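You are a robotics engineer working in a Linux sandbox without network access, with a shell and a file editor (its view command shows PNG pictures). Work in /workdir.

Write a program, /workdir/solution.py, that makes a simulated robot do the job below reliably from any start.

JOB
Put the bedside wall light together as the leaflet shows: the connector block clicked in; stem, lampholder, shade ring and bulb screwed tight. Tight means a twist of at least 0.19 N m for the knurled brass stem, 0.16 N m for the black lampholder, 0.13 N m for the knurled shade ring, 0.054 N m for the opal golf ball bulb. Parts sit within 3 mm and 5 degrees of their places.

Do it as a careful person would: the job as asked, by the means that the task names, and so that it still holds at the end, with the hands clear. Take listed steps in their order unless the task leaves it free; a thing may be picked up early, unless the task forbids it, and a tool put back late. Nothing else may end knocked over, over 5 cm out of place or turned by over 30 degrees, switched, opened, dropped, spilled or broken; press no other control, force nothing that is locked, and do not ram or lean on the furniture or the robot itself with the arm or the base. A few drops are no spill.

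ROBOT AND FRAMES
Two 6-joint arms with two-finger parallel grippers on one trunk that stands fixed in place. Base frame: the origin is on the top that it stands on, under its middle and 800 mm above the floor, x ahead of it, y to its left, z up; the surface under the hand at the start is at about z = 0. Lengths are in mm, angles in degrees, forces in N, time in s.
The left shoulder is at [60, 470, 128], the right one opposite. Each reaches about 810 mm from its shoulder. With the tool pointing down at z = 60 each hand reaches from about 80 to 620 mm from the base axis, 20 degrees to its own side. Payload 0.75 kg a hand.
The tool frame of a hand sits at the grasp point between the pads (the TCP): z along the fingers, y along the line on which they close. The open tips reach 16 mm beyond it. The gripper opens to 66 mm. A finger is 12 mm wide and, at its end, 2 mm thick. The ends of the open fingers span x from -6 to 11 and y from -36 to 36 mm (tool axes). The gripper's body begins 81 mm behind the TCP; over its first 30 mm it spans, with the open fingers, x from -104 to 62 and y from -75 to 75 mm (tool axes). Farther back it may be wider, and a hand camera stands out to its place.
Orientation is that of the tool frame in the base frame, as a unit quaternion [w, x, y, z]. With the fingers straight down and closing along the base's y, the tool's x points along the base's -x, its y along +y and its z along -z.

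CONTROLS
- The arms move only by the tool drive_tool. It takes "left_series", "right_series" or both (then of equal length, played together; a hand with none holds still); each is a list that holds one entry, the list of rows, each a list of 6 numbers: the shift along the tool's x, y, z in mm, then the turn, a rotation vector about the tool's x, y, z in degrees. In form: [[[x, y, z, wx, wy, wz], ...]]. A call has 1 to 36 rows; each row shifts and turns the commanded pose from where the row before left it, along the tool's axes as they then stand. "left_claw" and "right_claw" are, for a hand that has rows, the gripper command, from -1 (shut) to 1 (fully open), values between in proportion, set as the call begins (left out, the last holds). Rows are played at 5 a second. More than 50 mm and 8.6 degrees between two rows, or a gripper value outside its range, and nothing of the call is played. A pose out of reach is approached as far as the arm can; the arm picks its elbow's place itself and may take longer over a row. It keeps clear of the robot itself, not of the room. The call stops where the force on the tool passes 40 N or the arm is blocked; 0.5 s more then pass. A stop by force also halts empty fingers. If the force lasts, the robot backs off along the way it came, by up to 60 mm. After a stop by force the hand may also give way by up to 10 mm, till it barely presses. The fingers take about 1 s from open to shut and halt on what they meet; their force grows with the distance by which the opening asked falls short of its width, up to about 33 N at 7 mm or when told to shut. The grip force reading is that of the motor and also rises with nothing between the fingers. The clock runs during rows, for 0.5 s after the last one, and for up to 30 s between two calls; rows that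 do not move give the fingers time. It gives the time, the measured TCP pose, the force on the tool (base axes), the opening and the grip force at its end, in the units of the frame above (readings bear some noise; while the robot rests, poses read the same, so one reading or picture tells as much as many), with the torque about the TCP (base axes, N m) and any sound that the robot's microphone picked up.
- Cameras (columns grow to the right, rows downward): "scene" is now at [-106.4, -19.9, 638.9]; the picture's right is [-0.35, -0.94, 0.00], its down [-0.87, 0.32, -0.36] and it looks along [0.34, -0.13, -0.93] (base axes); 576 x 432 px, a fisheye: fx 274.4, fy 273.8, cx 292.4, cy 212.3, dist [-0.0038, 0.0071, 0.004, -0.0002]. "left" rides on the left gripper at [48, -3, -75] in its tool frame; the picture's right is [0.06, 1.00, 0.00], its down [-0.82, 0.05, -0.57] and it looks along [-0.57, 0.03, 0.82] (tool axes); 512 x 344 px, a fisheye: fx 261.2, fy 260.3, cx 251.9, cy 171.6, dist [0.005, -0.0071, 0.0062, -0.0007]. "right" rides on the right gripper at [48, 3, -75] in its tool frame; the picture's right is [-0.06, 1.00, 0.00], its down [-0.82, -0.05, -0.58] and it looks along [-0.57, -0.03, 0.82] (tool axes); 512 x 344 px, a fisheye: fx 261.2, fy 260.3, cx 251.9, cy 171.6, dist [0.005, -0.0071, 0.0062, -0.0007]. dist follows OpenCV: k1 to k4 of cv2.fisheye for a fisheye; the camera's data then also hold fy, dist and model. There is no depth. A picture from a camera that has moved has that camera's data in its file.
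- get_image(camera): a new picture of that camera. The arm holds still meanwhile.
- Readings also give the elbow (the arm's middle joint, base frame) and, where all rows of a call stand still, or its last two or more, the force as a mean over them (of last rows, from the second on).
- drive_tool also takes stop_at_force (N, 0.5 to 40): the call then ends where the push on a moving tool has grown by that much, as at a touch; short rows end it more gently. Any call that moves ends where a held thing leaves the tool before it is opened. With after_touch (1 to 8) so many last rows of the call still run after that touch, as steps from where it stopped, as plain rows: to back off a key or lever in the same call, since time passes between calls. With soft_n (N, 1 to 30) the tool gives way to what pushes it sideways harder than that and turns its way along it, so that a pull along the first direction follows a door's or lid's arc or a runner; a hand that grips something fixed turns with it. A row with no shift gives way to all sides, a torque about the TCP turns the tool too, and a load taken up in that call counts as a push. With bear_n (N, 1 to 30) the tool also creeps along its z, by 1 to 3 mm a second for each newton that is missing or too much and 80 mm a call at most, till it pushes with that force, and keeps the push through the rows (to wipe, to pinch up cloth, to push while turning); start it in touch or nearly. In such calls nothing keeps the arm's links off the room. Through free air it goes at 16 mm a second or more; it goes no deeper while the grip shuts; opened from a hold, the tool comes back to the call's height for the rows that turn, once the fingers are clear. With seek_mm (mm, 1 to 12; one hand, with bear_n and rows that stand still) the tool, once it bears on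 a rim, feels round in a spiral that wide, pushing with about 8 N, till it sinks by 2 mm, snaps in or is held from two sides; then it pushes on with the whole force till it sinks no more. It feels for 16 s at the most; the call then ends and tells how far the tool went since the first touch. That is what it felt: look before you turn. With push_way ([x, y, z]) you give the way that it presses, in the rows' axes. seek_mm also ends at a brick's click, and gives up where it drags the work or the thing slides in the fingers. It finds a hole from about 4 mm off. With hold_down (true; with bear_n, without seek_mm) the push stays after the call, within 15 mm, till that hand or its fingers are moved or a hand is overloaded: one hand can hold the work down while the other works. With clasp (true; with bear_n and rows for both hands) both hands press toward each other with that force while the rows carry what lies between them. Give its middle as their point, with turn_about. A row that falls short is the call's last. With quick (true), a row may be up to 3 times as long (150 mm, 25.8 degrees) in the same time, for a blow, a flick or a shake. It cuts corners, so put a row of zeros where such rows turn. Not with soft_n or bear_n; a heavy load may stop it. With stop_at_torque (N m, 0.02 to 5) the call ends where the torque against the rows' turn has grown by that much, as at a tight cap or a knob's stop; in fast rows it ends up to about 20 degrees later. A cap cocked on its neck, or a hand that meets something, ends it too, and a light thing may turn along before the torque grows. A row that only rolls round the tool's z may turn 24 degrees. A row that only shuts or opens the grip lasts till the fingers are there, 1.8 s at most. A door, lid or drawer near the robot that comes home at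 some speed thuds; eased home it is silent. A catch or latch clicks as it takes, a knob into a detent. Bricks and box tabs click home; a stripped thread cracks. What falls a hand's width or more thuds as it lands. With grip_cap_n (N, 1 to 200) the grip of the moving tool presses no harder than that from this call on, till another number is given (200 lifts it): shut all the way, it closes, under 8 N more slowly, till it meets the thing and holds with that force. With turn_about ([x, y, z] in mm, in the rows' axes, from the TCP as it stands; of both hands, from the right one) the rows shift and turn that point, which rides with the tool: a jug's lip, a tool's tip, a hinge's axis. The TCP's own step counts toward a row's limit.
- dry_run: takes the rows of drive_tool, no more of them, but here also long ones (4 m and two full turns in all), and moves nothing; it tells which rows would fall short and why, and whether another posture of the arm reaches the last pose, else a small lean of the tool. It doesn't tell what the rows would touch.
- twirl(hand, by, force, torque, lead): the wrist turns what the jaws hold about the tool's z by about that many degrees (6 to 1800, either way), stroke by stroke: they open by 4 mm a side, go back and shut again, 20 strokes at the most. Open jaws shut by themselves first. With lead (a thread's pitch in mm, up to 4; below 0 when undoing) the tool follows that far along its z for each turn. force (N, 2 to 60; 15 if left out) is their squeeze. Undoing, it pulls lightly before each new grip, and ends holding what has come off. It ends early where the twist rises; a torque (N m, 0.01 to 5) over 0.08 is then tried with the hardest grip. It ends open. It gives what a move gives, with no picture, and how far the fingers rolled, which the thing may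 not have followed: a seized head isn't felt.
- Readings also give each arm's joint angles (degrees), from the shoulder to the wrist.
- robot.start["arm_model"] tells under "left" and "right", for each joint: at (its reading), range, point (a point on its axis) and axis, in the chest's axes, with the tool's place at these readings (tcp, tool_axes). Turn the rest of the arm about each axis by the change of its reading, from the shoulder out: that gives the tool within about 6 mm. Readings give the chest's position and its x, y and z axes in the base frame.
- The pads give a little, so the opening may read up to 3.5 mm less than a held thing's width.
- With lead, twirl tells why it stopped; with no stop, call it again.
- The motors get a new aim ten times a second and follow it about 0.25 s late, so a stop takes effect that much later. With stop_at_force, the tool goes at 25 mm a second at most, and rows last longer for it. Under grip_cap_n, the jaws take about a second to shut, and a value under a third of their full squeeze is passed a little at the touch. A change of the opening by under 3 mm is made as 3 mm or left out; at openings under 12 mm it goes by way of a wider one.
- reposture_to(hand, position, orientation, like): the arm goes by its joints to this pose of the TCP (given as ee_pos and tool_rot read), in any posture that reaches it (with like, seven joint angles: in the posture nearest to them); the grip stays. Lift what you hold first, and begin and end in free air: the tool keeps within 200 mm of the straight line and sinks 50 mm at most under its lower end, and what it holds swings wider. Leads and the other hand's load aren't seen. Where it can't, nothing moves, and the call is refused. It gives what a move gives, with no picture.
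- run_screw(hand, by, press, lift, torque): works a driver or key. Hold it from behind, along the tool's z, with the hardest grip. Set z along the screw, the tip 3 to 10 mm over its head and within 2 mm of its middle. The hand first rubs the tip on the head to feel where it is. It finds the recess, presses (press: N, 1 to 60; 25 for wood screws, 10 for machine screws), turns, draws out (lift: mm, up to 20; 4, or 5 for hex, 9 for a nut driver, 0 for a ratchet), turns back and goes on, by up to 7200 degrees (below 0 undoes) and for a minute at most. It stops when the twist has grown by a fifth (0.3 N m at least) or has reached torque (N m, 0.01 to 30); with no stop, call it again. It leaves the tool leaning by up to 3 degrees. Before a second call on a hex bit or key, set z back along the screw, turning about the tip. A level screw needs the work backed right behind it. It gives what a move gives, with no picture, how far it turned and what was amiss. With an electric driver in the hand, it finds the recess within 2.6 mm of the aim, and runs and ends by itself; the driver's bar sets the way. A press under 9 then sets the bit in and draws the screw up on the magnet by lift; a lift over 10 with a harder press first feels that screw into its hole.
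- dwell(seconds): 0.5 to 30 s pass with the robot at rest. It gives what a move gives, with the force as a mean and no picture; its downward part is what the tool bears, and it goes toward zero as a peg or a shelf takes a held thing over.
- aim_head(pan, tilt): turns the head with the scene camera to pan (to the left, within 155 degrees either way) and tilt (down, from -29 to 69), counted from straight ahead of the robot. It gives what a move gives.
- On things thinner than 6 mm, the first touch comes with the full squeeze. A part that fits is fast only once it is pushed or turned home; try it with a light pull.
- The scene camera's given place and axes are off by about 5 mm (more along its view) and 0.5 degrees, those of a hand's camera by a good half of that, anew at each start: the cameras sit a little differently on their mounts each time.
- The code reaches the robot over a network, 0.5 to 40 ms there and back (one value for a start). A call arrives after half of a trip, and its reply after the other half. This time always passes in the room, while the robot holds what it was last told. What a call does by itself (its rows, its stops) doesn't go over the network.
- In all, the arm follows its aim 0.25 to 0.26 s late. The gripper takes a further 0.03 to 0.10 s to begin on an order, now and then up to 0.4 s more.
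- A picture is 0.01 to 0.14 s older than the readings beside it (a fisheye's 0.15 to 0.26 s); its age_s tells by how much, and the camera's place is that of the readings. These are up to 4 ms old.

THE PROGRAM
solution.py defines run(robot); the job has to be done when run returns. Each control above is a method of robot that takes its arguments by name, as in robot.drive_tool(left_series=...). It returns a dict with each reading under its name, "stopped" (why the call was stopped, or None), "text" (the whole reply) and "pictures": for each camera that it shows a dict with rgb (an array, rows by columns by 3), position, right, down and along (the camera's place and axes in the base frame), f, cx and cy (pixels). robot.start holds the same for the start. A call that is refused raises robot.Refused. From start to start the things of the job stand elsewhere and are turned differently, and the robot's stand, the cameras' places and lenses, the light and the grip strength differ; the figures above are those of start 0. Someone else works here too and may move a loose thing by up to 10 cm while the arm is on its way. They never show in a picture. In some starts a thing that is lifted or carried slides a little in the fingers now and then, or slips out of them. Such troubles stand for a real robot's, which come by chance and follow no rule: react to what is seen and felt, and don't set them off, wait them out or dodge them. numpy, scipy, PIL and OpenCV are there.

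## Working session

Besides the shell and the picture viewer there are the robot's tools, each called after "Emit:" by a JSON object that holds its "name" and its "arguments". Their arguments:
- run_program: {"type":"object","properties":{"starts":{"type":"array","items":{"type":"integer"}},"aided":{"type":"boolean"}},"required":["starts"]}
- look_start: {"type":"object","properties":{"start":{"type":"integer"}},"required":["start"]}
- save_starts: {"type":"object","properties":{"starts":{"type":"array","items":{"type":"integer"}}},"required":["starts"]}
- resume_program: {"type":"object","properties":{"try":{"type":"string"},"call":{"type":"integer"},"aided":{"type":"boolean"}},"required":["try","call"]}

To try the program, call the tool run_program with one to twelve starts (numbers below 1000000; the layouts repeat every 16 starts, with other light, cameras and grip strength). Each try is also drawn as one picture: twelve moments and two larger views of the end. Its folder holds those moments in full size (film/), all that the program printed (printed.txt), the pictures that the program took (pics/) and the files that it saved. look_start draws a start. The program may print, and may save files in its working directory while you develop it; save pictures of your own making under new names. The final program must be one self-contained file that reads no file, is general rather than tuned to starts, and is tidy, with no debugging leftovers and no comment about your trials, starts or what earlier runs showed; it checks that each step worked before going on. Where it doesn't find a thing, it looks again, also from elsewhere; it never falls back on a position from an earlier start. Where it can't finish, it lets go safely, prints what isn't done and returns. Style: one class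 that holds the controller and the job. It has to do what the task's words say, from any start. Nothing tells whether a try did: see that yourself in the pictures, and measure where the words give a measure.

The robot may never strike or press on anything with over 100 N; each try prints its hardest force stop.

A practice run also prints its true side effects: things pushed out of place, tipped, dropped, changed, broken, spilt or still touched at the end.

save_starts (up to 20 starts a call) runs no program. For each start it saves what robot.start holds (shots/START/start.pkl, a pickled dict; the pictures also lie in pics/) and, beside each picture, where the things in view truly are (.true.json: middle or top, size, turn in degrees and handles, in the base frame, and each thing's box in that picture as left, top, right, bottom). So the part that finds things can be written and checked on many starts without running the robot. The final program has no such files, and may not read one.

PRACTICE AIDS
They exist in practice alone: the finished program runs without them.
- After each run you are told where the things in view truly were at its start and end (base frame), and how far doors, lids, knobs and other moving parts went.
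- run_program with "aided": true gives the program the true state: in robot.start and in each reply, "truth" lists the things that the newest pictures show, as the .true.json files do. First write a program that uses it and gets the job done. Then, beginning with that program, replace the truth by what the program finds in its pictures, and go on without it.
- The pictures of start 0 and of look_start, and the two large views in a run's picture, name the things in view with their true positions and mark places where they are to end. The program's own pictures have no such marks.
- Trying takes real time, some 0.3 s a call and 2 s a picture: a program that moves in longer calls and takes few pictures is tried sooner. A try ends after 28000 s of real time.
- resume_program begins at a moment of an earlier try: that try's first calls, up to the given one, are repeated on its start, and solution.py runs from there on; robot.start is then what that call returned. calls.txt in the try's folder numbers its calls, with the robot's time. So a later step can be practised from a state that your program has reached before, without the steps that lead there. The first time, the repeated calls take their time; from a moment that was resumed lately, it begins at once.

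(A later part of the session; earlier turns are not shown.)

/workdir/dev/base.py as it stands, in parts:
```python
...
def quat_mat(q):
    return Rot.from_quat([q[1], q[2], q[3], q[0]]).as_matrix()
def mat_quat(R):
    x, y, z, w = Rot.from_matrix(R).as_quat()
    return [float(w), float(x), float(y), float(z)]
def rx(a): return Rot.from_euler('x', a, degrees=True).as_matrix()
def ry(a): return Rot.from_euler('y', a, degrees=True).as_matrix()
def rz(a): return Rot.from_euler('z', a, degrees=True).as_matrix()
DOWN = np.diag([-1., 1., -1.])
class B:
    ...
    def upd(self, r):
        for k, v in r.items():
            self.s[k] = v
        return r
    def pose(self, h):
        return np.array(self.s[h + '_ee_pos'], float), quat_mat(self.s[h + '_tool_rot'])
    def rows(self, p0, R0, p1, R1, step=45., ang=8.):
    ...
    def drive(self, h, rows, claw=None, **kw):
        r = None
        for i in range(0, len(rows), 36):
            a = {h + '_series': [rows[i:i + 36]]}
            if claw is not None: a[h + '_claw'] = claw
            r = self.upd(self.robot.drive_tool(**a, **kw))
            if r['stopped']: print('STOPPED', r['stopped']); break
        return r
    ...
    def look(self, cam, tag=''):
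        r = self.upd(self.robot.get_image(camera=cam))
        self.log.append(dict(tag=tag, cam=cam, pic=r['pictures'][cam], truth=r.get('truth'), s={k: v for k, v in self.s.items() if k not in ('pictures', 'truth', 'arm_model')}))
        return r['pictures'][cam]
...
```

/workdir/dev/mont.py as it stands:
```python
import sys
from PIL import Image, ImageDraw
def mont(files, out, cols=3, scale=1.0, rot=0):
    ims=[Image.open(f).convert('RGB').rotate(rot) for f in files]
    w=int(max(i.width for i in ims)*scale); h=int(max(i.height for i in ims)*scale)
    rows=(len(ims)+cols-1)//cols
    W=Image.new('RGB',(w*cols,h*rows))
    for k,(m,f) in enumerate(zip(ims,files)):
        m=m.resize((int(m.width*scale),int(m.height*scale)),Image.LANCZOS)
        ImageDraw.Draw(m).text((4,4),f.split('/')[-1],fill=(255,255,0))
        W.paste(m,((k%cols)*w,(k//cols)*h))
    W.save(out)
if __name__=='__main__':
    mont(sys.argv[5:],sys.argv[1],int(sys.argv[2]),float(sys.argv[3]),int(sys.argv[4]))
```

View /tmp/a.png

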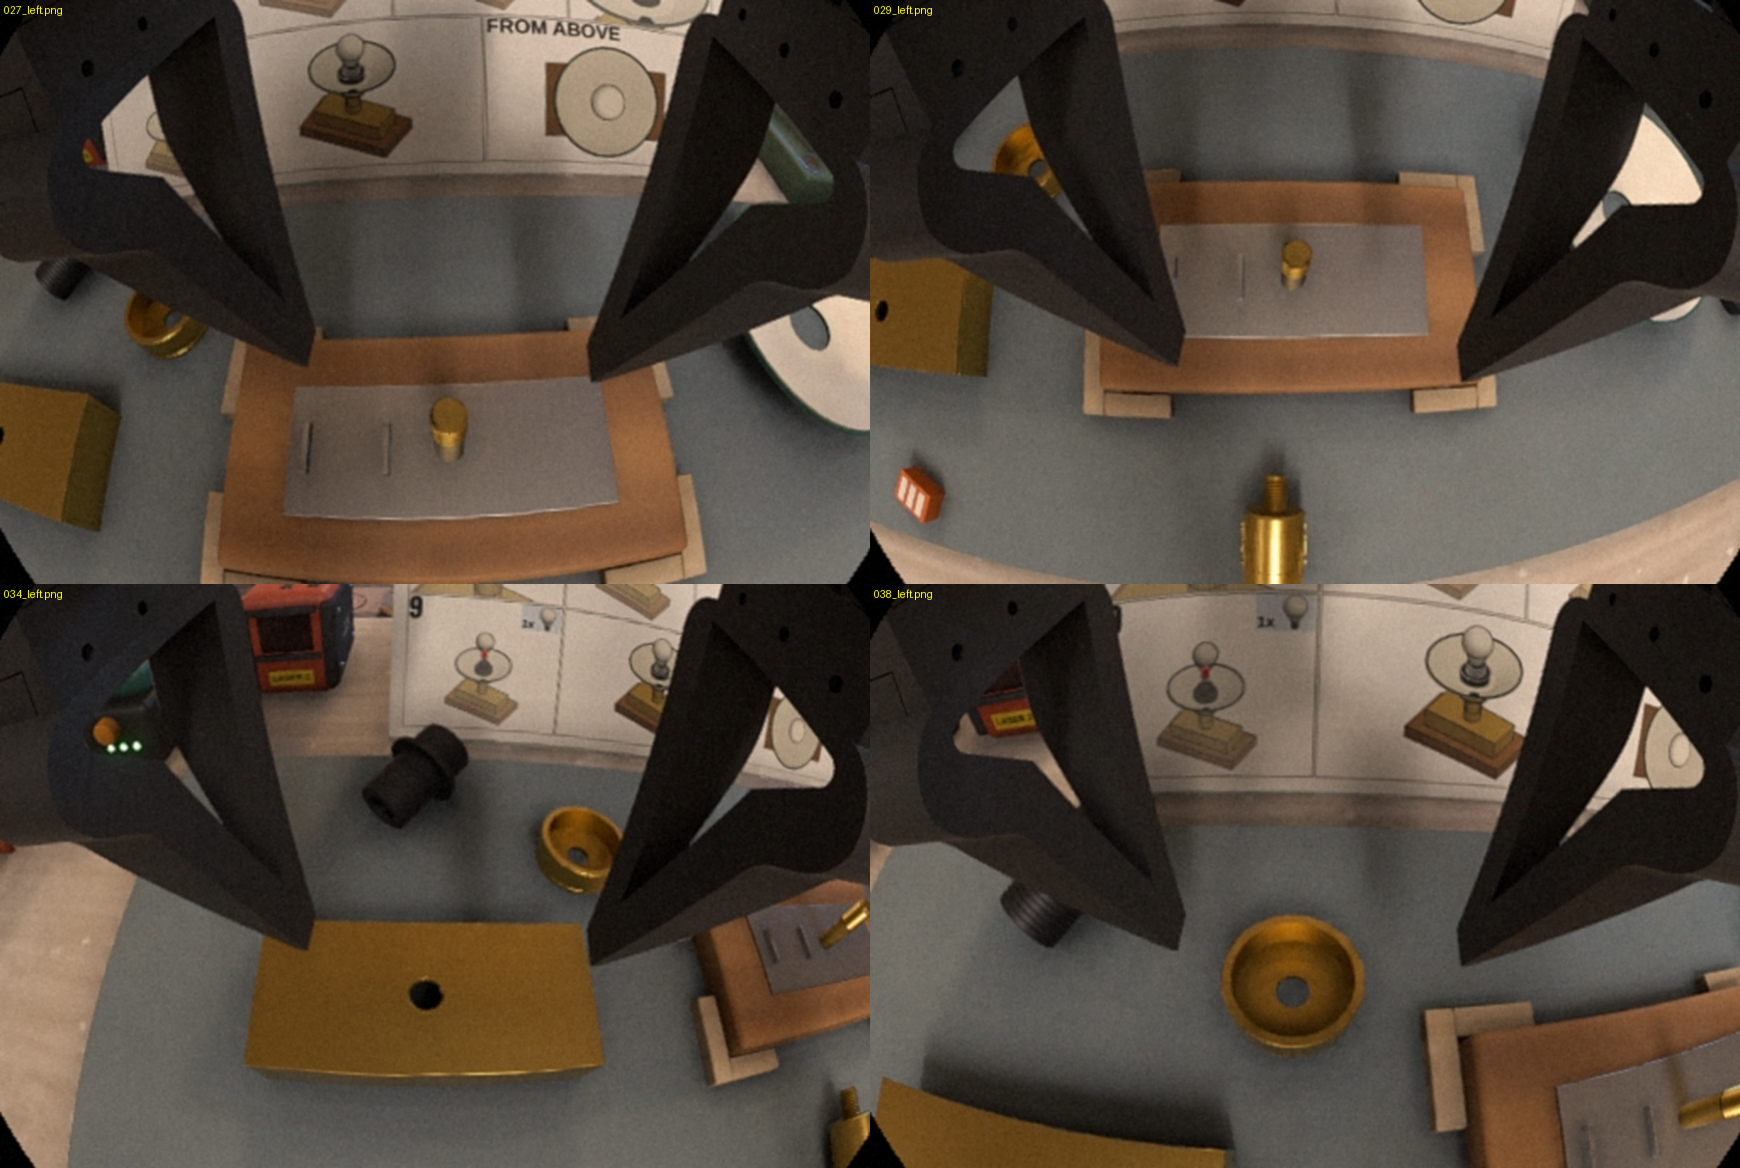

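View /tmp/b.png

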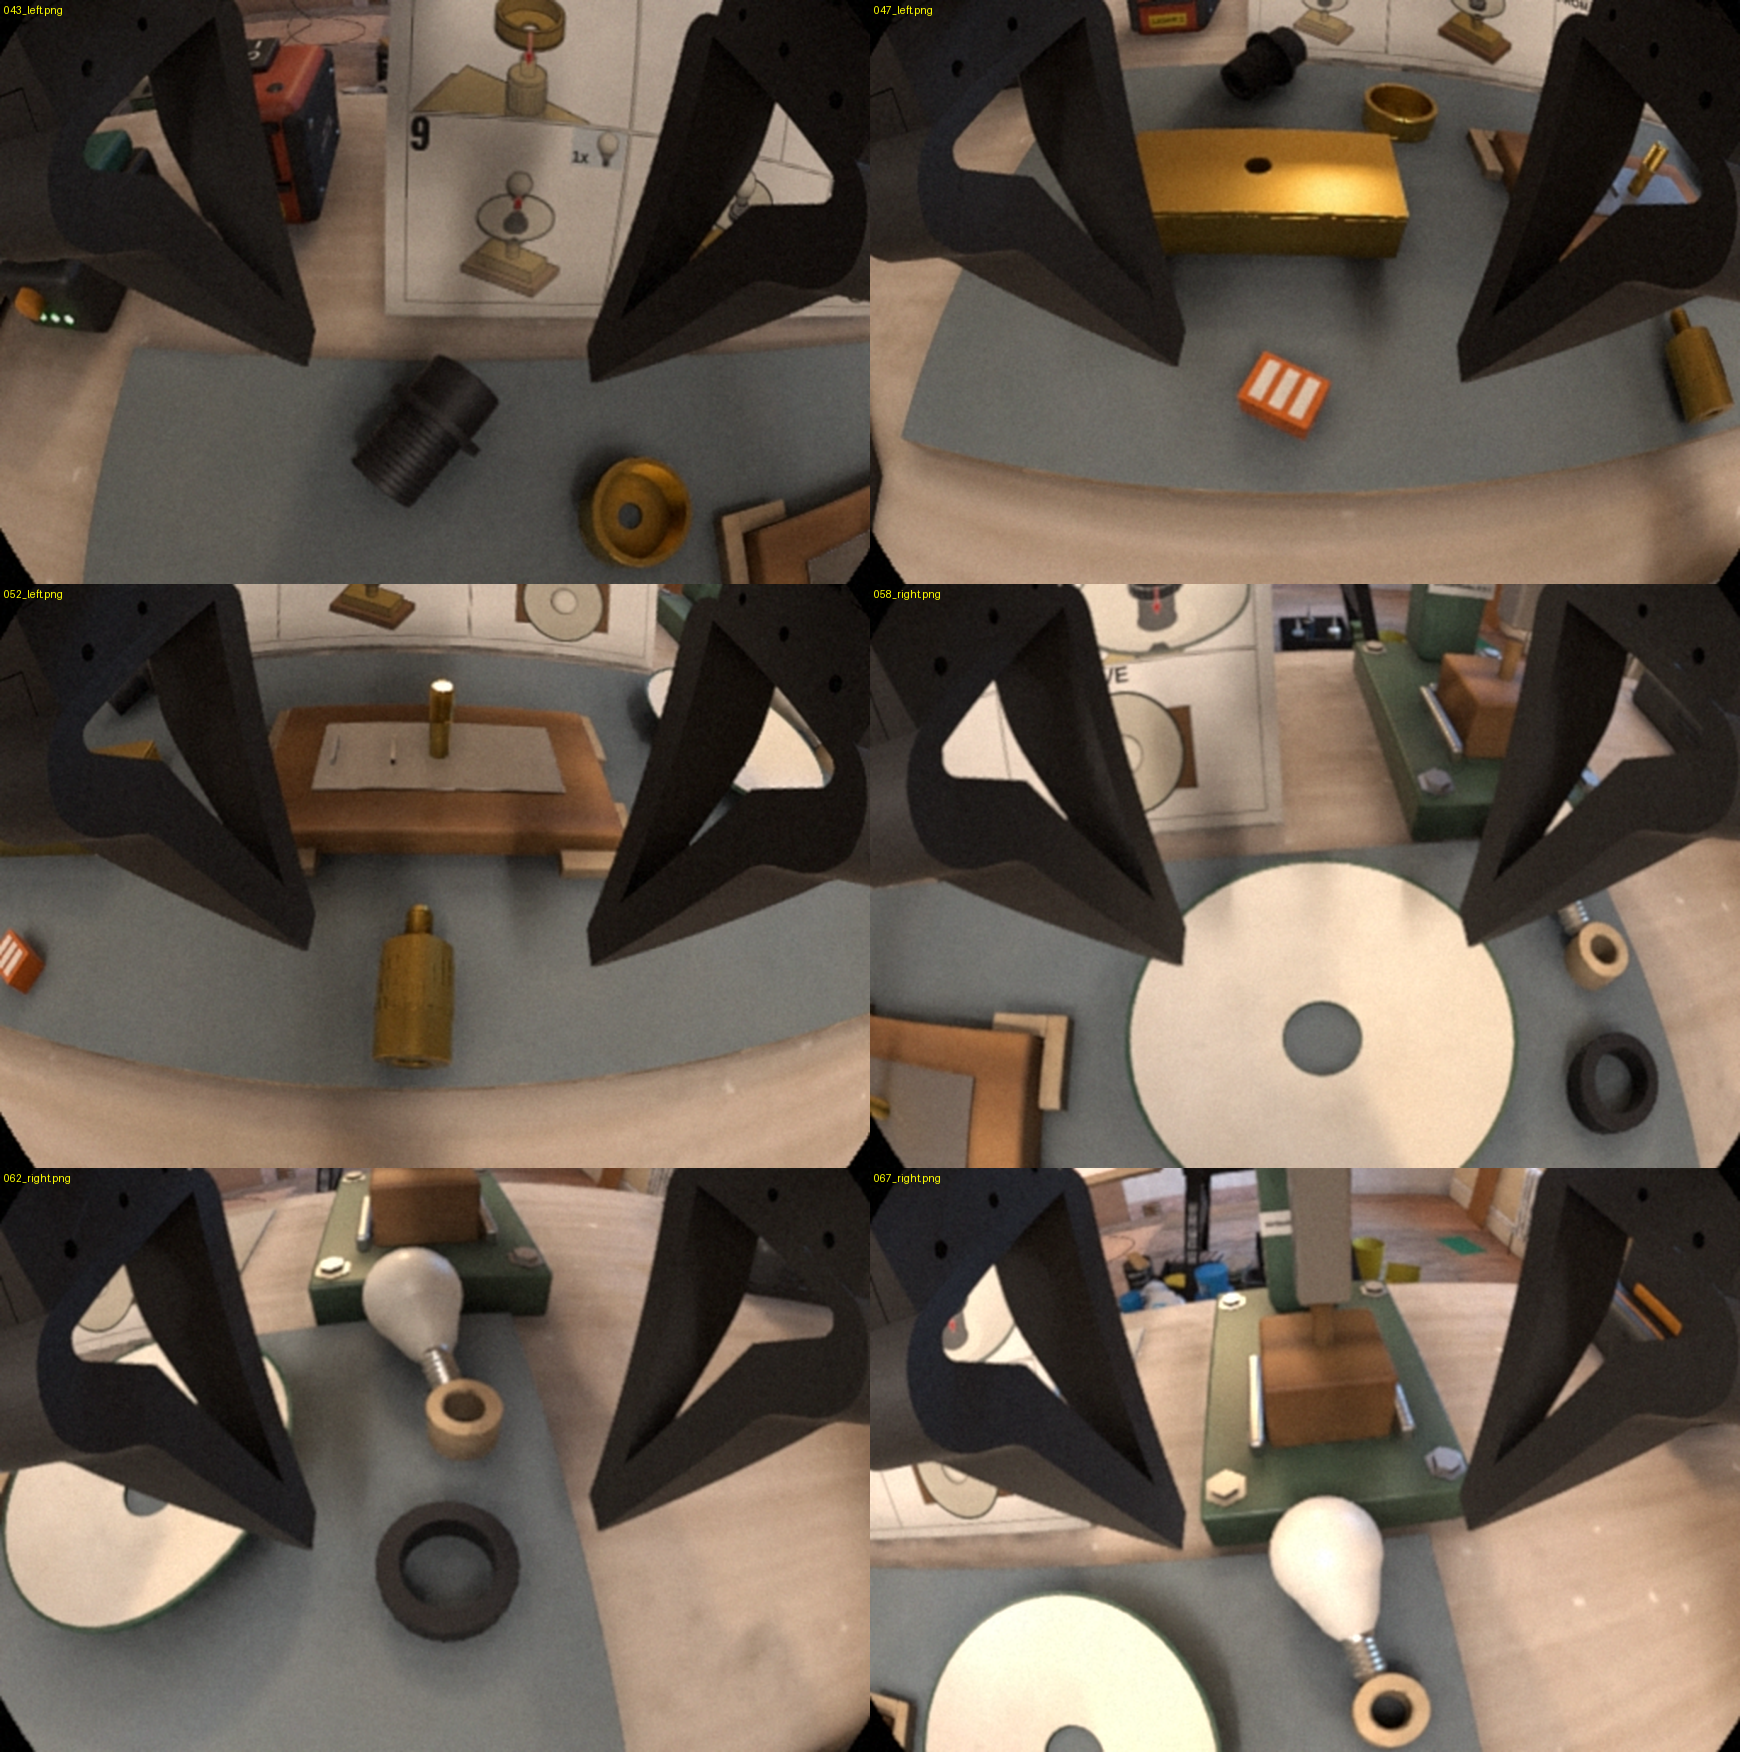

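```bash
cd /workdir
python3 - <<'EOF'
import pickle
L=pickle.load(open('runs/003_start0/log.pkl','rb'))
print(len(L))
e=L[10]
print(e['cam'],{k:v for k,v in e['pic'].items() if k!='rgb'})
print(type(e['truth']))
for t in (e['truth'] if isinstance(e['truth'],list) else [e['truth']]): print(t)
EOF
```

```text
20
left {'position': array([215. , -14.8, 172.6]), 'right': array([-0.0596,  0.9969,  0.0517]), 'down': array([0.8226, 0.0197, 0.5682]), 'along': array([ 0.5654,  0.0764, -0.8213]), 'f': 261.2, 'cx': 251.9, 'cy': 171.6, 'fy': 260.3, 'dist': array([ 0.005 , -0.0071,  0.0062, -0.0007]), 'model': 'fisheye', 'age_s': 0.199}
<class 'list'>
{'name': 'brass wall light cover', 'centre': [245.0, 200.0, 25.0], 'size': [120.0, 56.0, 26.0], 'yaw': -90.0, 'tilt': 0, 'foot_top_z': [12.0, 38.0]}
{'name': 'brass lampholder cup', 'centre': [325.0, 123.0, 20.0], 'size': [44.0, 44.0, 16.0], 'yaw': -23.0, 'tilt': 0, 'foot_top_z': [12.0, 28.0]}
{'name': 'enamel dish shade', 'centre': [305.0, -205.0, 25.0], 'size': [140.0, 140.0, 25.0], 'yaw': -90.0, 'tilt': 0, 'foot_top_z': [12.0, 37.0]}
{'name': 'lever connector block', 'centre': [151.0, 187.0, 19.0], 'size': [24.0, 18.0, 14.0], 'yaw': -117.0, 'tilt': 0, 'foot_top_z': [12.0, 26.0]}
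{'name': 'knurled brass stem', 'centre': [154.0, 0.0, 25.0], 'size': [25.0, 25.0, 55.0], 'yaw': -1.0, 'tilt': 90, 'foot_top_z': [12.0, 37.0]}
{'name': 'black lampholder', 'centre': [361.0, 205.0, 31.0], 'size': [40.0, 40.0, 50.0], 'yaw': 139.0, 'tilt': 102, 'foot_top_z': [6.0, 56.0]}
{'name': 'knurled shade ring', 'centre': [261.0, -323.0, 19.0], 'size': [43.0, 43.0, 13.0], 'yaw': -8.0, 'tilt': 0, 'foot_top_z': [12.0, 25.0]}
{'name': 'opal golf ball bulb', 'centre': [370.0, -323.0, 30.0], 'size': [45.0, 45.0, 76.0], 'yaw': 170.0, 'tilt': 75, 'foot_top_z': [-4.0, 64.0]}
{'name': 'oak wall light pattress', 'centre': [260.0, -10.0, 40.0], 'size': [160.0, 90.0, 56.0], 'yaw': -90.0, 'tilt': 0, 'foot_top_z': [12.0, 68.0]}
{'name': 'wall kit board', 'centre': [260.0, -10.0, 14.0], 'size': [720.0, 280.0, 28.0], 'yaw': -90.0, 'tilt': 0, 'foot_top_z': [0.0, 28.0]}
{'name': 'arbor press ram', 'centre': [475.0, -330.0, 190.0], 'moves': 'slides', 'axis': [0.0, 0.0, -1.0], 'now': -0.0, 'shut_open': [0.0, 40.0]}
{'name': 'glue gun switch', 'centre': [250.0, -620.0, 149.0], 'handles': [[254.0, -628.0, 155.0]], 'moves': 'turns', 'axis': [0.87, 0.5, 0.0], 'pivot': [250.0, -620.0, 146.0], 'now': -8.0, 'shut_open': [-8.0, 8.0]}
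{'name': 'glue gun trigger', 'centre': [241.0, -604.0, 85.0], 'handles': [[237.0, -598.0, 85.0]], 'moves': 'slides', 'axis': [0.5, -0.87, 0.0], 'now': -0.0, 'shut_open': [0.0, 12.0]}
{'name': 'arbor press lever', 'centre': [525.0, -378.0, 308.0], 'handles': [[542.0, -380.0, 410.0]], 'moves': 'turns', 'axis': [0.0, -1.0, 0.0], 'pivot': [510.0, -380.0, 215.0], 'now': -0.0, 'shut_open': [0.0, 100.0]}
{'name': 'fluted dowel', 'centre': [475.0, -330.0, 82.0], 'moves': 'slides', 'axis': [0.0, 0.0, -1.0], 'now': 0.0, 'shut_open': [0.0, 25.0]}
{'name': 'bedside wall light leaflet', 'centre': [524.0, 12.0, 133.0], 'size': [420.0, 193.0, 265.0], 'yaw': -90.0, 'tilt': 0, 'foot_top_z': [0.0, 265.0]}
```

```bash
cd /workdir; cat > dev/cam.py <<'EOF'
import numpy as np
from scipy.spatial.transform import Rotation as Rot
class Cam:
    def __init__(s, pic, R=None, p=None):
        s.pic=pic; s.f=np.array([pic['f'],pic['fy']]); s.c=np.array([pic['cx'],pic['cy']]); s.k=np.array(pic['dist'])
        if R is None:
            R=np.array([pic['right'],pic['down'],pic['along']],float).T
            u,_,v=np.linalg.svd(R); R=u@v
        s.R=R; s.p=np.array(pic['position'] if p is None else p,float)
    def moved(s,d):
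        return Cam(s.pic,Rot.from_rotvec(d[3:],degrees=True).as_matrix()@s.R,s.p+d[:3])
    def project(s,P):
        q=(np.asarray(P,float)-s.p)@s.R
        r=np.hypot(q[...,0],q[...,1])+1e-9; t=np.arctan2(r,q[...,2]); t2=t*t
        d=t*(1+t2*(s.k[0]+t2*(s.k[1]+t2*(s.k[2]+t2*s.k[3]))))
        return q[...,:2]*(d/r)[...,None]*s.f+s.c
    def rays(s,uv):
        m=(np.asarray(uv,float)-s.c)/s.f; d=np.hypot(m[...,0],m[...,1])+1e-9; t=d.copy()
        for _ in range(6):
            t2=t*t; t=d/(1+t2*(s.k[0]+t2*(s.k[1]+t2*(s.k[2]+t2*s.k[3]))))
        return np.concatenate([m*(np.sin(t)/d)[...,None],np.cos(t)[...,None]],-1)@s.R.T
    def hit(s,uv,z):
        r=s.rays(uv); return s.p+r*((z-s.p[2])/r[...,2])[...,None]
EOF
python3 - <<'EOF'
import sys; sys.path.insert(0,'dev')
from cam import *
import pickle, json, itertools
from scipy.optimize import least_squares
np.set_printoptions(precision=1,suppress=True,linewidth=150)
for s in range(15):
    d=pickle.load(open(f'shots/{s}/start.pkl','rb'))
    for c in ('scene','left','right'):
        T=[t for t in json.load(open(f'shots/{s}/pics/000_{c}.true.json'))['things'] if 'size' in t and 'box' in t and t['tilt']==0 and 'leaflet' not in t['name']]
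        if len(T)<2: continue
        cam=Cam(d['pictures'][c])
        def res(x):
            C=cam.moved(x); out=[]
            for t in T:
                P=np.array(list(itertools.product([-.5,.5],repeat=3)))*t['size']@Rot.from_euler('z',t['yaw'],degrees=True).as_matrix().T+t['centre']
                uv=C.project(P); out+=list(np.r_[uv.min(0),uv.max(0)]-t['box'])
            return out
        r=least_squares(res,np.zeros(6),loss='soft_l1')
        tcp=np.array(d[c+'_ee_pos']) if c!='scene' else cam.p
        dt=r.x[:3]+np.cross(np.radians(r.x[3:]),tcp-cam.p)
        print(s,c,len(T),r.x,'tcp',dt,'rms',np.round(np.std(r.fun),2), np.round(np.mean(r.fun),2))
EOF
```

```text
0 scene 8 [ -4.4 -13.9  12.1   1.5   0.    0.4] tcp [ -4.4 -13.9  12.1] rms 3.67 -0.35
0 left 8 [-24.1  17.   -4.6  -3.3  -3.5  -5.9] tcp [-19.2   7.8  -1.9] rms 10.34 -0.79
0 right 6 [-3.5  4.2 -5.6 -0.8 -0.3 -2.5] tcp [-3.3  1.1 -5.4] rms 18.26 3.71
1 scene 7 [47.3 29.  44.3 -2.3  4.4 -0.4] tcp [47.3 29.  44.3] rms 3.87 0.18
1 left 6 [ 14.3 -21.5   2.6   0.4   3.2   0.8] tcp [ 10.1 -20.4  -0.1] rms 6.3 2.5
1 right 5 [34.6 14.5  1.3  1.7  3.3 -0.7] tcp [30.2 16.1 -1.5] rms 12.88 -1.02
2 scene 7 [-15.  -17.6  14.    1.6  -0.1   0.7] tcp [-15.  -17.6  14. ] rms 2.61 -0.09
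2 left 7 [-13.8  23.9 -25.6  -5.2  -7.2  -2.8] tcp [ -4.2  14.9 -20.1] rms 8.72 -0.91
2 right 7 [ 9.6  4.4  1.5 -3.3 -0.4  1.9] tcp [10.3  1.7  2. ] rms 8.79 1.07
3 scene 7 [-15.8   2.3   5.7  -0.1  -1.    0.1] tcp [-15.8   2.3   5.7] rms 2.35 -0.29
3 left 7 [  8.7   1.5 -10.   -2.8   1.8  -0.2] tcp [  6.3  -2.3 -11.7] rms 12.63 -0.23
3 right 6 [-30.5   9.6  -3.   -6.2  -6.   -0.4] tcp [-22.7   1.2   2.3] rms 16.6 7.29
4 scene 8 [32.  77.9  2.8 -5.2  2.  -2.4] tcp [32.  77.9  2.8] rms 4.44 -0.12
4 left 8 [12.7 14.2 -5.3  1.5  3.1 -2.8] tcp [ 8.9 13.8 -7.8] rms 9.38 -1.61
4 right 8 [-5.9  9.4 -3.3 -2.4 -3.8  3.9] tcp [-0.7  9.5 -0. ] rms 9.29 0.93
5 scene 7 [-29.5  55.9 -14.3  -3.8  -3.3  -2.2] tcp [-29.5  55.9 -14.3] rms 5.17 -0.2
5 left 7 [-19.2   3.2  -2.1  -4.6  -1.6  -1.7] tcp [-17.1  -4.2  -1. ] rms 7.48 -1.81
5 right 7 [-17.   35.7  17.   -3.8  -2.9  -5.8] tcp [-13.6  26.2  19.6] rms 11.68 1.8
6 scene 7 [ 12.6 -16.3  14.6   0.7   1.5   0.2] tcp [ 12.6 -16.3  14.6] rms 2.35 -0.16
6 left 7 [-32.8  33.6 -13.9  -4.2  -7.2  -1.2] tcp [-23.3  27.1  -8.2] rms 11.96 1.71
6 right 7 [-13.3 -22.4 -19.4   5.1  -4.1  -3. ] tcp [ -8.1 -18.2 -16.3] rms 15.56 2.51
7 scene 7 [-28.1  36.5  11.4  -2.5  -1.7  -0.4] tcp [-28.1  36.5  11.4] rms 5.31 0.04
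7 left 7 [-37.9  37.3 -17.8  -6.6  -6.1  -1.1] tcp [-29.9  27.7 -13.1] rms 9.29 -2.22
7 right 6 [-71.2   0.  -30.4   3.2 -12.    0.9] tcp [-55.5   4.9 -20.8] rms 10.13 1.69
8 scene 7 [-48.8  33.4 -20.   -2.2  -4.   -2.3] tcp [-48.8  33.4 -20. ] rms 3.59 -0.2
8 left 7 [ 0.8 11.2 -5.4 -3.2  2.2 -2.3] tcp [-2.   5.2 -7.4] rms 9.61 -1.7
8 right 7 [39.3  7.5 10.  -1.8  8.4 -3.9] tcp [28.1  1.9  3.2] rms 17.3 3.03
9 scene 8 [15.5 26.8 26.2 -2.5  2.2 -1. ] tcp [15.5 26.8 26.2] rms 5.65 -0.86
9 left 7 [ -1.6   3.  -12.7  -0.7  -3.3  -3.8] tcp [  3.1  -0.9 -10.1] rms 7.92 -0.73
9 right 8 [ -2.7 -12.   -3.3   2.2  -2.    2. ] tcp [ 0.1 -7.5 -1.7] rms 11.49 -0.04
10 scene 7 [-45.5 -38.5 -27.9   3.   -4.4   1.4] tcp [-45.5 -38.5 -27.9] rms 3.23 -0.32
10 left 7 [-32.1  13.9 -25.6  -8.   -4.5   2.8] tcp [-26.5   5.7 -22.4] rms 11.71 -3.97
10 right 7 [-13.9  -9.9 -11.3   2.9  -4.2  -0.4] tcp [-8.4 -6.4 -8.1] rms 12.58 1.84
11 scene 7 [-15.1  42.3 -22.4  -3.   -1.6  -1. ] tcp [-15.1  42.3 -22.4] rms 5.58 0.17
11 left 7 [-17.7  18.8 -18.3  -2.3  -5.1   0. ] tcp [-11.1  15.8 -14.2] rms 10.67 -1.18
11 right 6 [44.3  5.5 19.4 -3.   9.4  1.9] tcp [32.1  3.2 11.8] rms 8.75 2.06
12 scene 7 [-24.1 -20.  -34.8   1.4  -3.7   0.3] tcp [-24.1 -20.  -34.8] rms 3.08 -0.33
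12 left 6 [-29.5  29.9 -42.9  -6.6  -9.6  -0. ] tcp [-17.   21.3 -35.4] rms 11.79 -0.69
12 right 7 [ -5.3 -13.7  -6.7   1.5   1.7   1.5] tcp [ -7.5 -10.5  -8.3] rms 9.76 2.16
13 scene 7 [-27.3  58.1  -3.9  -3.9  -2.1  -1.1] tcp [-27.3  58.1  -3.9] rms 6.26 -0.27
13 left 7 [ -7.1   9.  -13.2  -2.9  -0.9   1.5] tcp [ -6.    6.4 -12.6] rms 10.74 0.11
13 right 7 [-9.1 26.4 20.4 -2.7 -0.4 -4.7] tcp [-8.9 19.  20.9] rms 10.89 1.93
14 scene 8 [ 0.7 -0.1 11.1 -0.5  0.5  0.1] tcp [ 0.7 -0.1 11.1] rms 2.91 0.04
14 left 8 [-27.4  -6.4 -12.   -5.5  -4.8   3. ] tcp [-21.3 -11.2  -8.4] rms 10.71 -0.12
14 right 4 [ 12.5 -32.4  15.    4.7   4.3   1.6] tcp [  6.9 -24.9  11.2] rms 14.8 1.41
```

```bash
cd /workdir; cat > dev/kin.py <<'EOF'
import numpy as np
from scipy.spatial.transform import Rotation as Rot
J=[0,1,3,4,5,6]
class Kin:
    def __init__(s, start, h):
        m=start['arm_model'][h]
        s.at=np.array(m['at'])[J]; s.lim=np.array(m['range'])[J]
        C=np.array(start['chest axes']).T; c=np.array(start['chest position'])
        s.pt=np.array(m['point'])[J]@C.T+c; s.ax=np.array(m['axis'])[J]@C.T
        s.ax/=np.linalg.norm(s.ax,axis=1)[:,None]
        s.tcp=C@np.array(m['tcp'])+c
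        u,_,v=np.linalg.svd(C@np.array(m['tool_axes']).T); s.R=u@v
    def chain(s,q):
        R=np.eye(3); t=np.zeros(3); pts=[]; axs=[]
        Rs=Rot.from_rotvec(s.ax*np.radians(q-s.at)[:,None]).as_matrix()
        for i in range(6):
            pts.append(R@s.pt[i]+t); axs.append(R@s.ax[i])
            t=t+R@(s.pt[i]-Rs[i]@s.pt[i]); R=R@Rs[i]
        return R@s.tcp+t, R@s.R, np.array(pts), np.array(axs)
    def fk(s,q): return s.chain(q)[:2]
    def jac(s,q):
        p,R,pts,axs=s.chain(q)
        return np.vstack([np.cross(axs,p-pts).T*np.pi/180,axs.T])
    def ik(s,p,R,q):
        q=np.array(q,float)
        for i in range(60):
            p0,R0,pts,axs=s.chain(q)
            e=np.r_[p-p0,Rot.from_matrix(R@R0.T).as_rotvec(degrees=True)]
            if np.abs(e).max()<1e-3: break
            Jm=np.vstack([np.cross(axs,p0-pts).T*np.pi/180,axs.T])
            d=np.linalg.solve(Jm.T@Jm+1e-4*np.eye(6),Jm.T@e)
            q+=d*min(1,20/np.abs(d).max())
        return q,np.abs(e).max()
EOF
python3 - <<'EOF'
import sys; sys.path.insert(0,'dev')
from kin import *; from base import quat_mat
import pickle
np.set_printoptions(precision=2,suppress=True,linewidth=150)
st=pickle.load(open('shots/0/start.pkl','rb'))
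L=pickle.load(open('runs/003_start0/log.pkl','rb'))
for e in L[1:]:
    h=e['cam']; K=Kin(st,h); q=np.array(e['s'][h+'_joint angles'])[J]
    p,R=K.fk(q); pm=np.array(e['s'][h+'_ee_pos']); Rm=quat_mat(e['s'][h+'_tool_rot'])
    print(h,p-pm,Rot.from_matrix(R@Rm.T).as_rotvec(degrees=True), Rm.T@(e['pic']['position']-pm))
K=Kin(st,'left'); print(K.fk(np.zeros(6))); print(K.chain(np.zeros(6))[2:])
K=Kin(st,'right'); print(K.fk(np.zeros(6))); print(K.chain(np.zeros(6))[2:])
EOF
```

```text
left [-0.55 -0.06 -0.64] [ 0.1   0.03 -0.09] [ 48.54  -2.84 -74.35]
left [-0.12 -0.2   0.02] [-0.02  0.05  0.06] [ 48.23  -3.02 -74.55]
left [ 0.3  -0.05 -0.3 ] [ 0.14 -0.06 -0.02] [ 48.43  -3.3  -74.33]
left [0.21 0.18 0.88] [-0.09 -0.08  0.03] [ 48.13  -2.7  -74.62]
left [ 0.36  0.22 -0.3 ] [-0.    0.08  0.14] [ 48.08  -3.06 -74.78]
left [-0.34 -0.72 -0.49] [-0.02  0.08 -0.02] [ 47.99  -2.84 -74.52]
left [ 0.07 -0.13  0.47] [-0.04 -0.02  0.01] [ 48.28  -2.86 -74.61]
left [-0.31 -0.4   0.03] [ 0.03 -0.07 -0.04] [ 48.21  -3.14 -74.49]
left [ 0.29 -0.34  0.59] [-0.06 -0.1  -0.03] [ 48.21  -3.35 -74.72]
left [ 0.24 -0.24  0.17] [-0.07 -0.05 -0.12] [ 47.84  -2.83 -74.27]
left [-0.2   0.14  0.04] [-0.02 -0.01 -0.03] [ 47.62  -2.93 -74.28]
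left [-0.18  0.   -0.  ] [ 0.03  0.06 -0.  ] [ 47.96  -3.01 -74.03]
left [ 0.04  0.23 -0.14] [ 0.09  0.01 -0.03] [ 48.    -3.19 -74.27]
left [0.16 0.02 0.06] [ 0.05  0.06 -0.09] [ 47.69  -3.01 -74.11]
left [0.32 0.12 0.15] [ 0.01 -0.06 -0.02] [ 48.01  -2.97 -74.33]
left [-0.34  0.28 -0.22] [0.09 0.01 0.04] [ 48.19  -2.78 -74.37]
right [-0.23  0.21  0.57] [0.07 0.   0.01] [ 47.81   3.25 -74.76]
right [0.1  0.01 0.15] [0.04 0.07 0.04] [ 47.62   3.19 -74.72]
right [-0.33 -0.16  0.01] [ 0.09  0.06 -0.04] [ 47.5    3.1  -74.81]
(array([119.68, 469.91, 927.97]), array([[ 1.,  0., -0.],
       [-0.,  1.,  0.],
       [ 0., -0.,  1.]]))
(array([[ 60.09, 469.89,  80.1 ],
       [ 60.09, 469.89, 128.1 ],
       [119.64, 469.9 , 428.13],
       [119.71, 469.88, 628.13],
       [119.65, 469.88, 728.15],
       [119.71, 469.92, 832.96]]), array([[ 0.,  0., -1.],
       [ 0.,  1.,  0.],
       [ 0.,  1., -0.],
       [-0., -0., -1.],
       [ 0.,  1., -0.],
       [-0., -0., -1.]]))
(array([ 119.51, -470.12,  927.85]), array([[ 1., -0., -0.],
       [ 0.,  1.,  0.],
       [ 0., -0.,  1.]]))
(array([[  59.91, -470.11,   80.1 ],
       [  59.91, -470.11,  128.1 ],
       [ 119.49, -470.17,  428.12],
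       [ 119.54, -470.18,  628.1 ],
       [ 119.51, -470.09,  728.14],
       [ 119.54, -470.13,  832.85]]), array([[ 0.,  0.,  1.],
       [ 0.,  1.,  0.],
       [ 0.,  1., -0.],
       [ 0.,  0.,  1.],
       [ 0.,  1.,  0.],
       [ 0.,  0.,  1.]]))
```

```bash
cd /workdir; cat > dev/base2.py <<'EOF'
class C(B):
    def __init__(self, robot):
        B.__init__(self, robot)
        self.cmd = {h: self.pose(h) for h in ('left', 'right')}
        self.K = {h: Kin(robot.start, h) for h in ('left', 'right')}
        self.tr = []
    def q(self, h):
        return self.K[h].ik(*self.pose(h), np.array(self.s[h + '_joint angles'])[J])[0]
    def qc(self, h):
        return self.K[h].ik(*self.cmd[h], np.array(self.s[h + '_joint angles'])[J])[0]
    def rep(self, h, tag=''):
        p, R = self.pose(h); pc, Rc = self.cmd[h]
        q, qc = self.q(h), self.qc(h)
        self.tr.append((h, tag, self.s['time'], q, qc, p, pc, self.s[h + '_wrist_force'], self.s[h + '_moment']))
        print(h, tag, 't', self.s['time'], 'cmd', np.round(pc, 1), 'err', np.round(p - pc, 1), 'dq', np.round(q - qc, 2), 'F', self.s[h + '_wrist_force'], self.s[h + '_moment'])
    def repo(self, h, p, R):
        r = self.upd(self.robot.reposture_to(hand=h, position=[float(v) for v in p], orientation=mat_quat(R), like=self.s[h + '_joint angles']))
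        self.cmd[h] = (np.array(p, float), R); self.rep(h, 'repo')
        return r
    def go(self, h, p, R=None, step=30., ang=6., still=0, tag='', **kw):
        p0, R0 = self.cmd[h]
        R = R0 if R is None else R
        p = np.array(p, float)
        r = self.drive(h, self.rows(p0, R0, p, R, step, ang) + [[0.] * 6] * still, **kw)
        self.cmd[h] = self.pose(h) if r['stopped'] else (p, R)
        self.rep(h, tag)
        return r
    def save(self):
        pickle.dump(dict(log=self.log, tr=self.tr, start={k: v for k, v in self.robot.start.items() if k != 'pictures'}), open('log.pkl', 'wb'))
EOF
cat > dev/e2.py <<'EOF'
def run(robot):
    np.set_printoptions(suppress=True, linewidth=200)
    b = C(robot)
    b.go('right', [250, -330, 230], DOWN)
    r = b.repo('right', [250, -330, 220], DOWN); print(r['text'][:300])
    b.go('left', [230, 60, 200], DOWN)
    b.repo('left', [230, 50, 180], DOWN)
    h = 'left'
    for i in range(3):
        b.upd(robot.dwell(seconds=1.0)); b.rep(h, 'dwell')
    for ax in range(3):
        for sg, n in ((1, 6), (-1, 10), (1, 4)):
            for i in range(n):
                b.go(h, b.cmd[h][0] + sg * 2 * np.eye(3)[ax], tag='ax%d %+d' % (ax, sg))
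        b.upd(robot.dwell(seconds=2.0)); b.rep(h, 'dwell')
    rng = np.random.default_rng(1)
    P = np.array([260, -10, 0.])
    for h, sg in (('left', 1), ('right', -1)):
        for i in range(30):
            yaw = rng.uniform(-120, 120)
            tilt = rng.uniform(-25, 40); roll = rng.uniform(-20, 20)
            R = rz(yaw) @ ry(tilt) @ rx(roll) @ DOWN
            d = rng.uniform(60, 130)
            aim = P + [rng.uniform(-30, 30), rng.uniform(-30, 30), 35]
            p = aim - R @ np.array([0, 0, d])
            if p[2] < 100: p[2] = 100
            q, e = b.K[h].ik(p, R, b.q(h))
            if e > 0.1 or q[2] < 22 or np.any(q < b.K[h].lim[:, 0] + 8) or np.any(q > b.K[h].lim[:, 1] - 8): continue
            b.go(h, p, R, still=2, tag='cal'); b.look(h, 'cal')
        b.go(h, [230, 40 * sg, 170], DOWN)
        b.go(h, [200, 300 * sg, 200], DOWN)
    b.save()
EOF
cat dev/base.py dev/kin.py dev/base2.py dev/e2.py > solution.py
```

```text
(no output)
```

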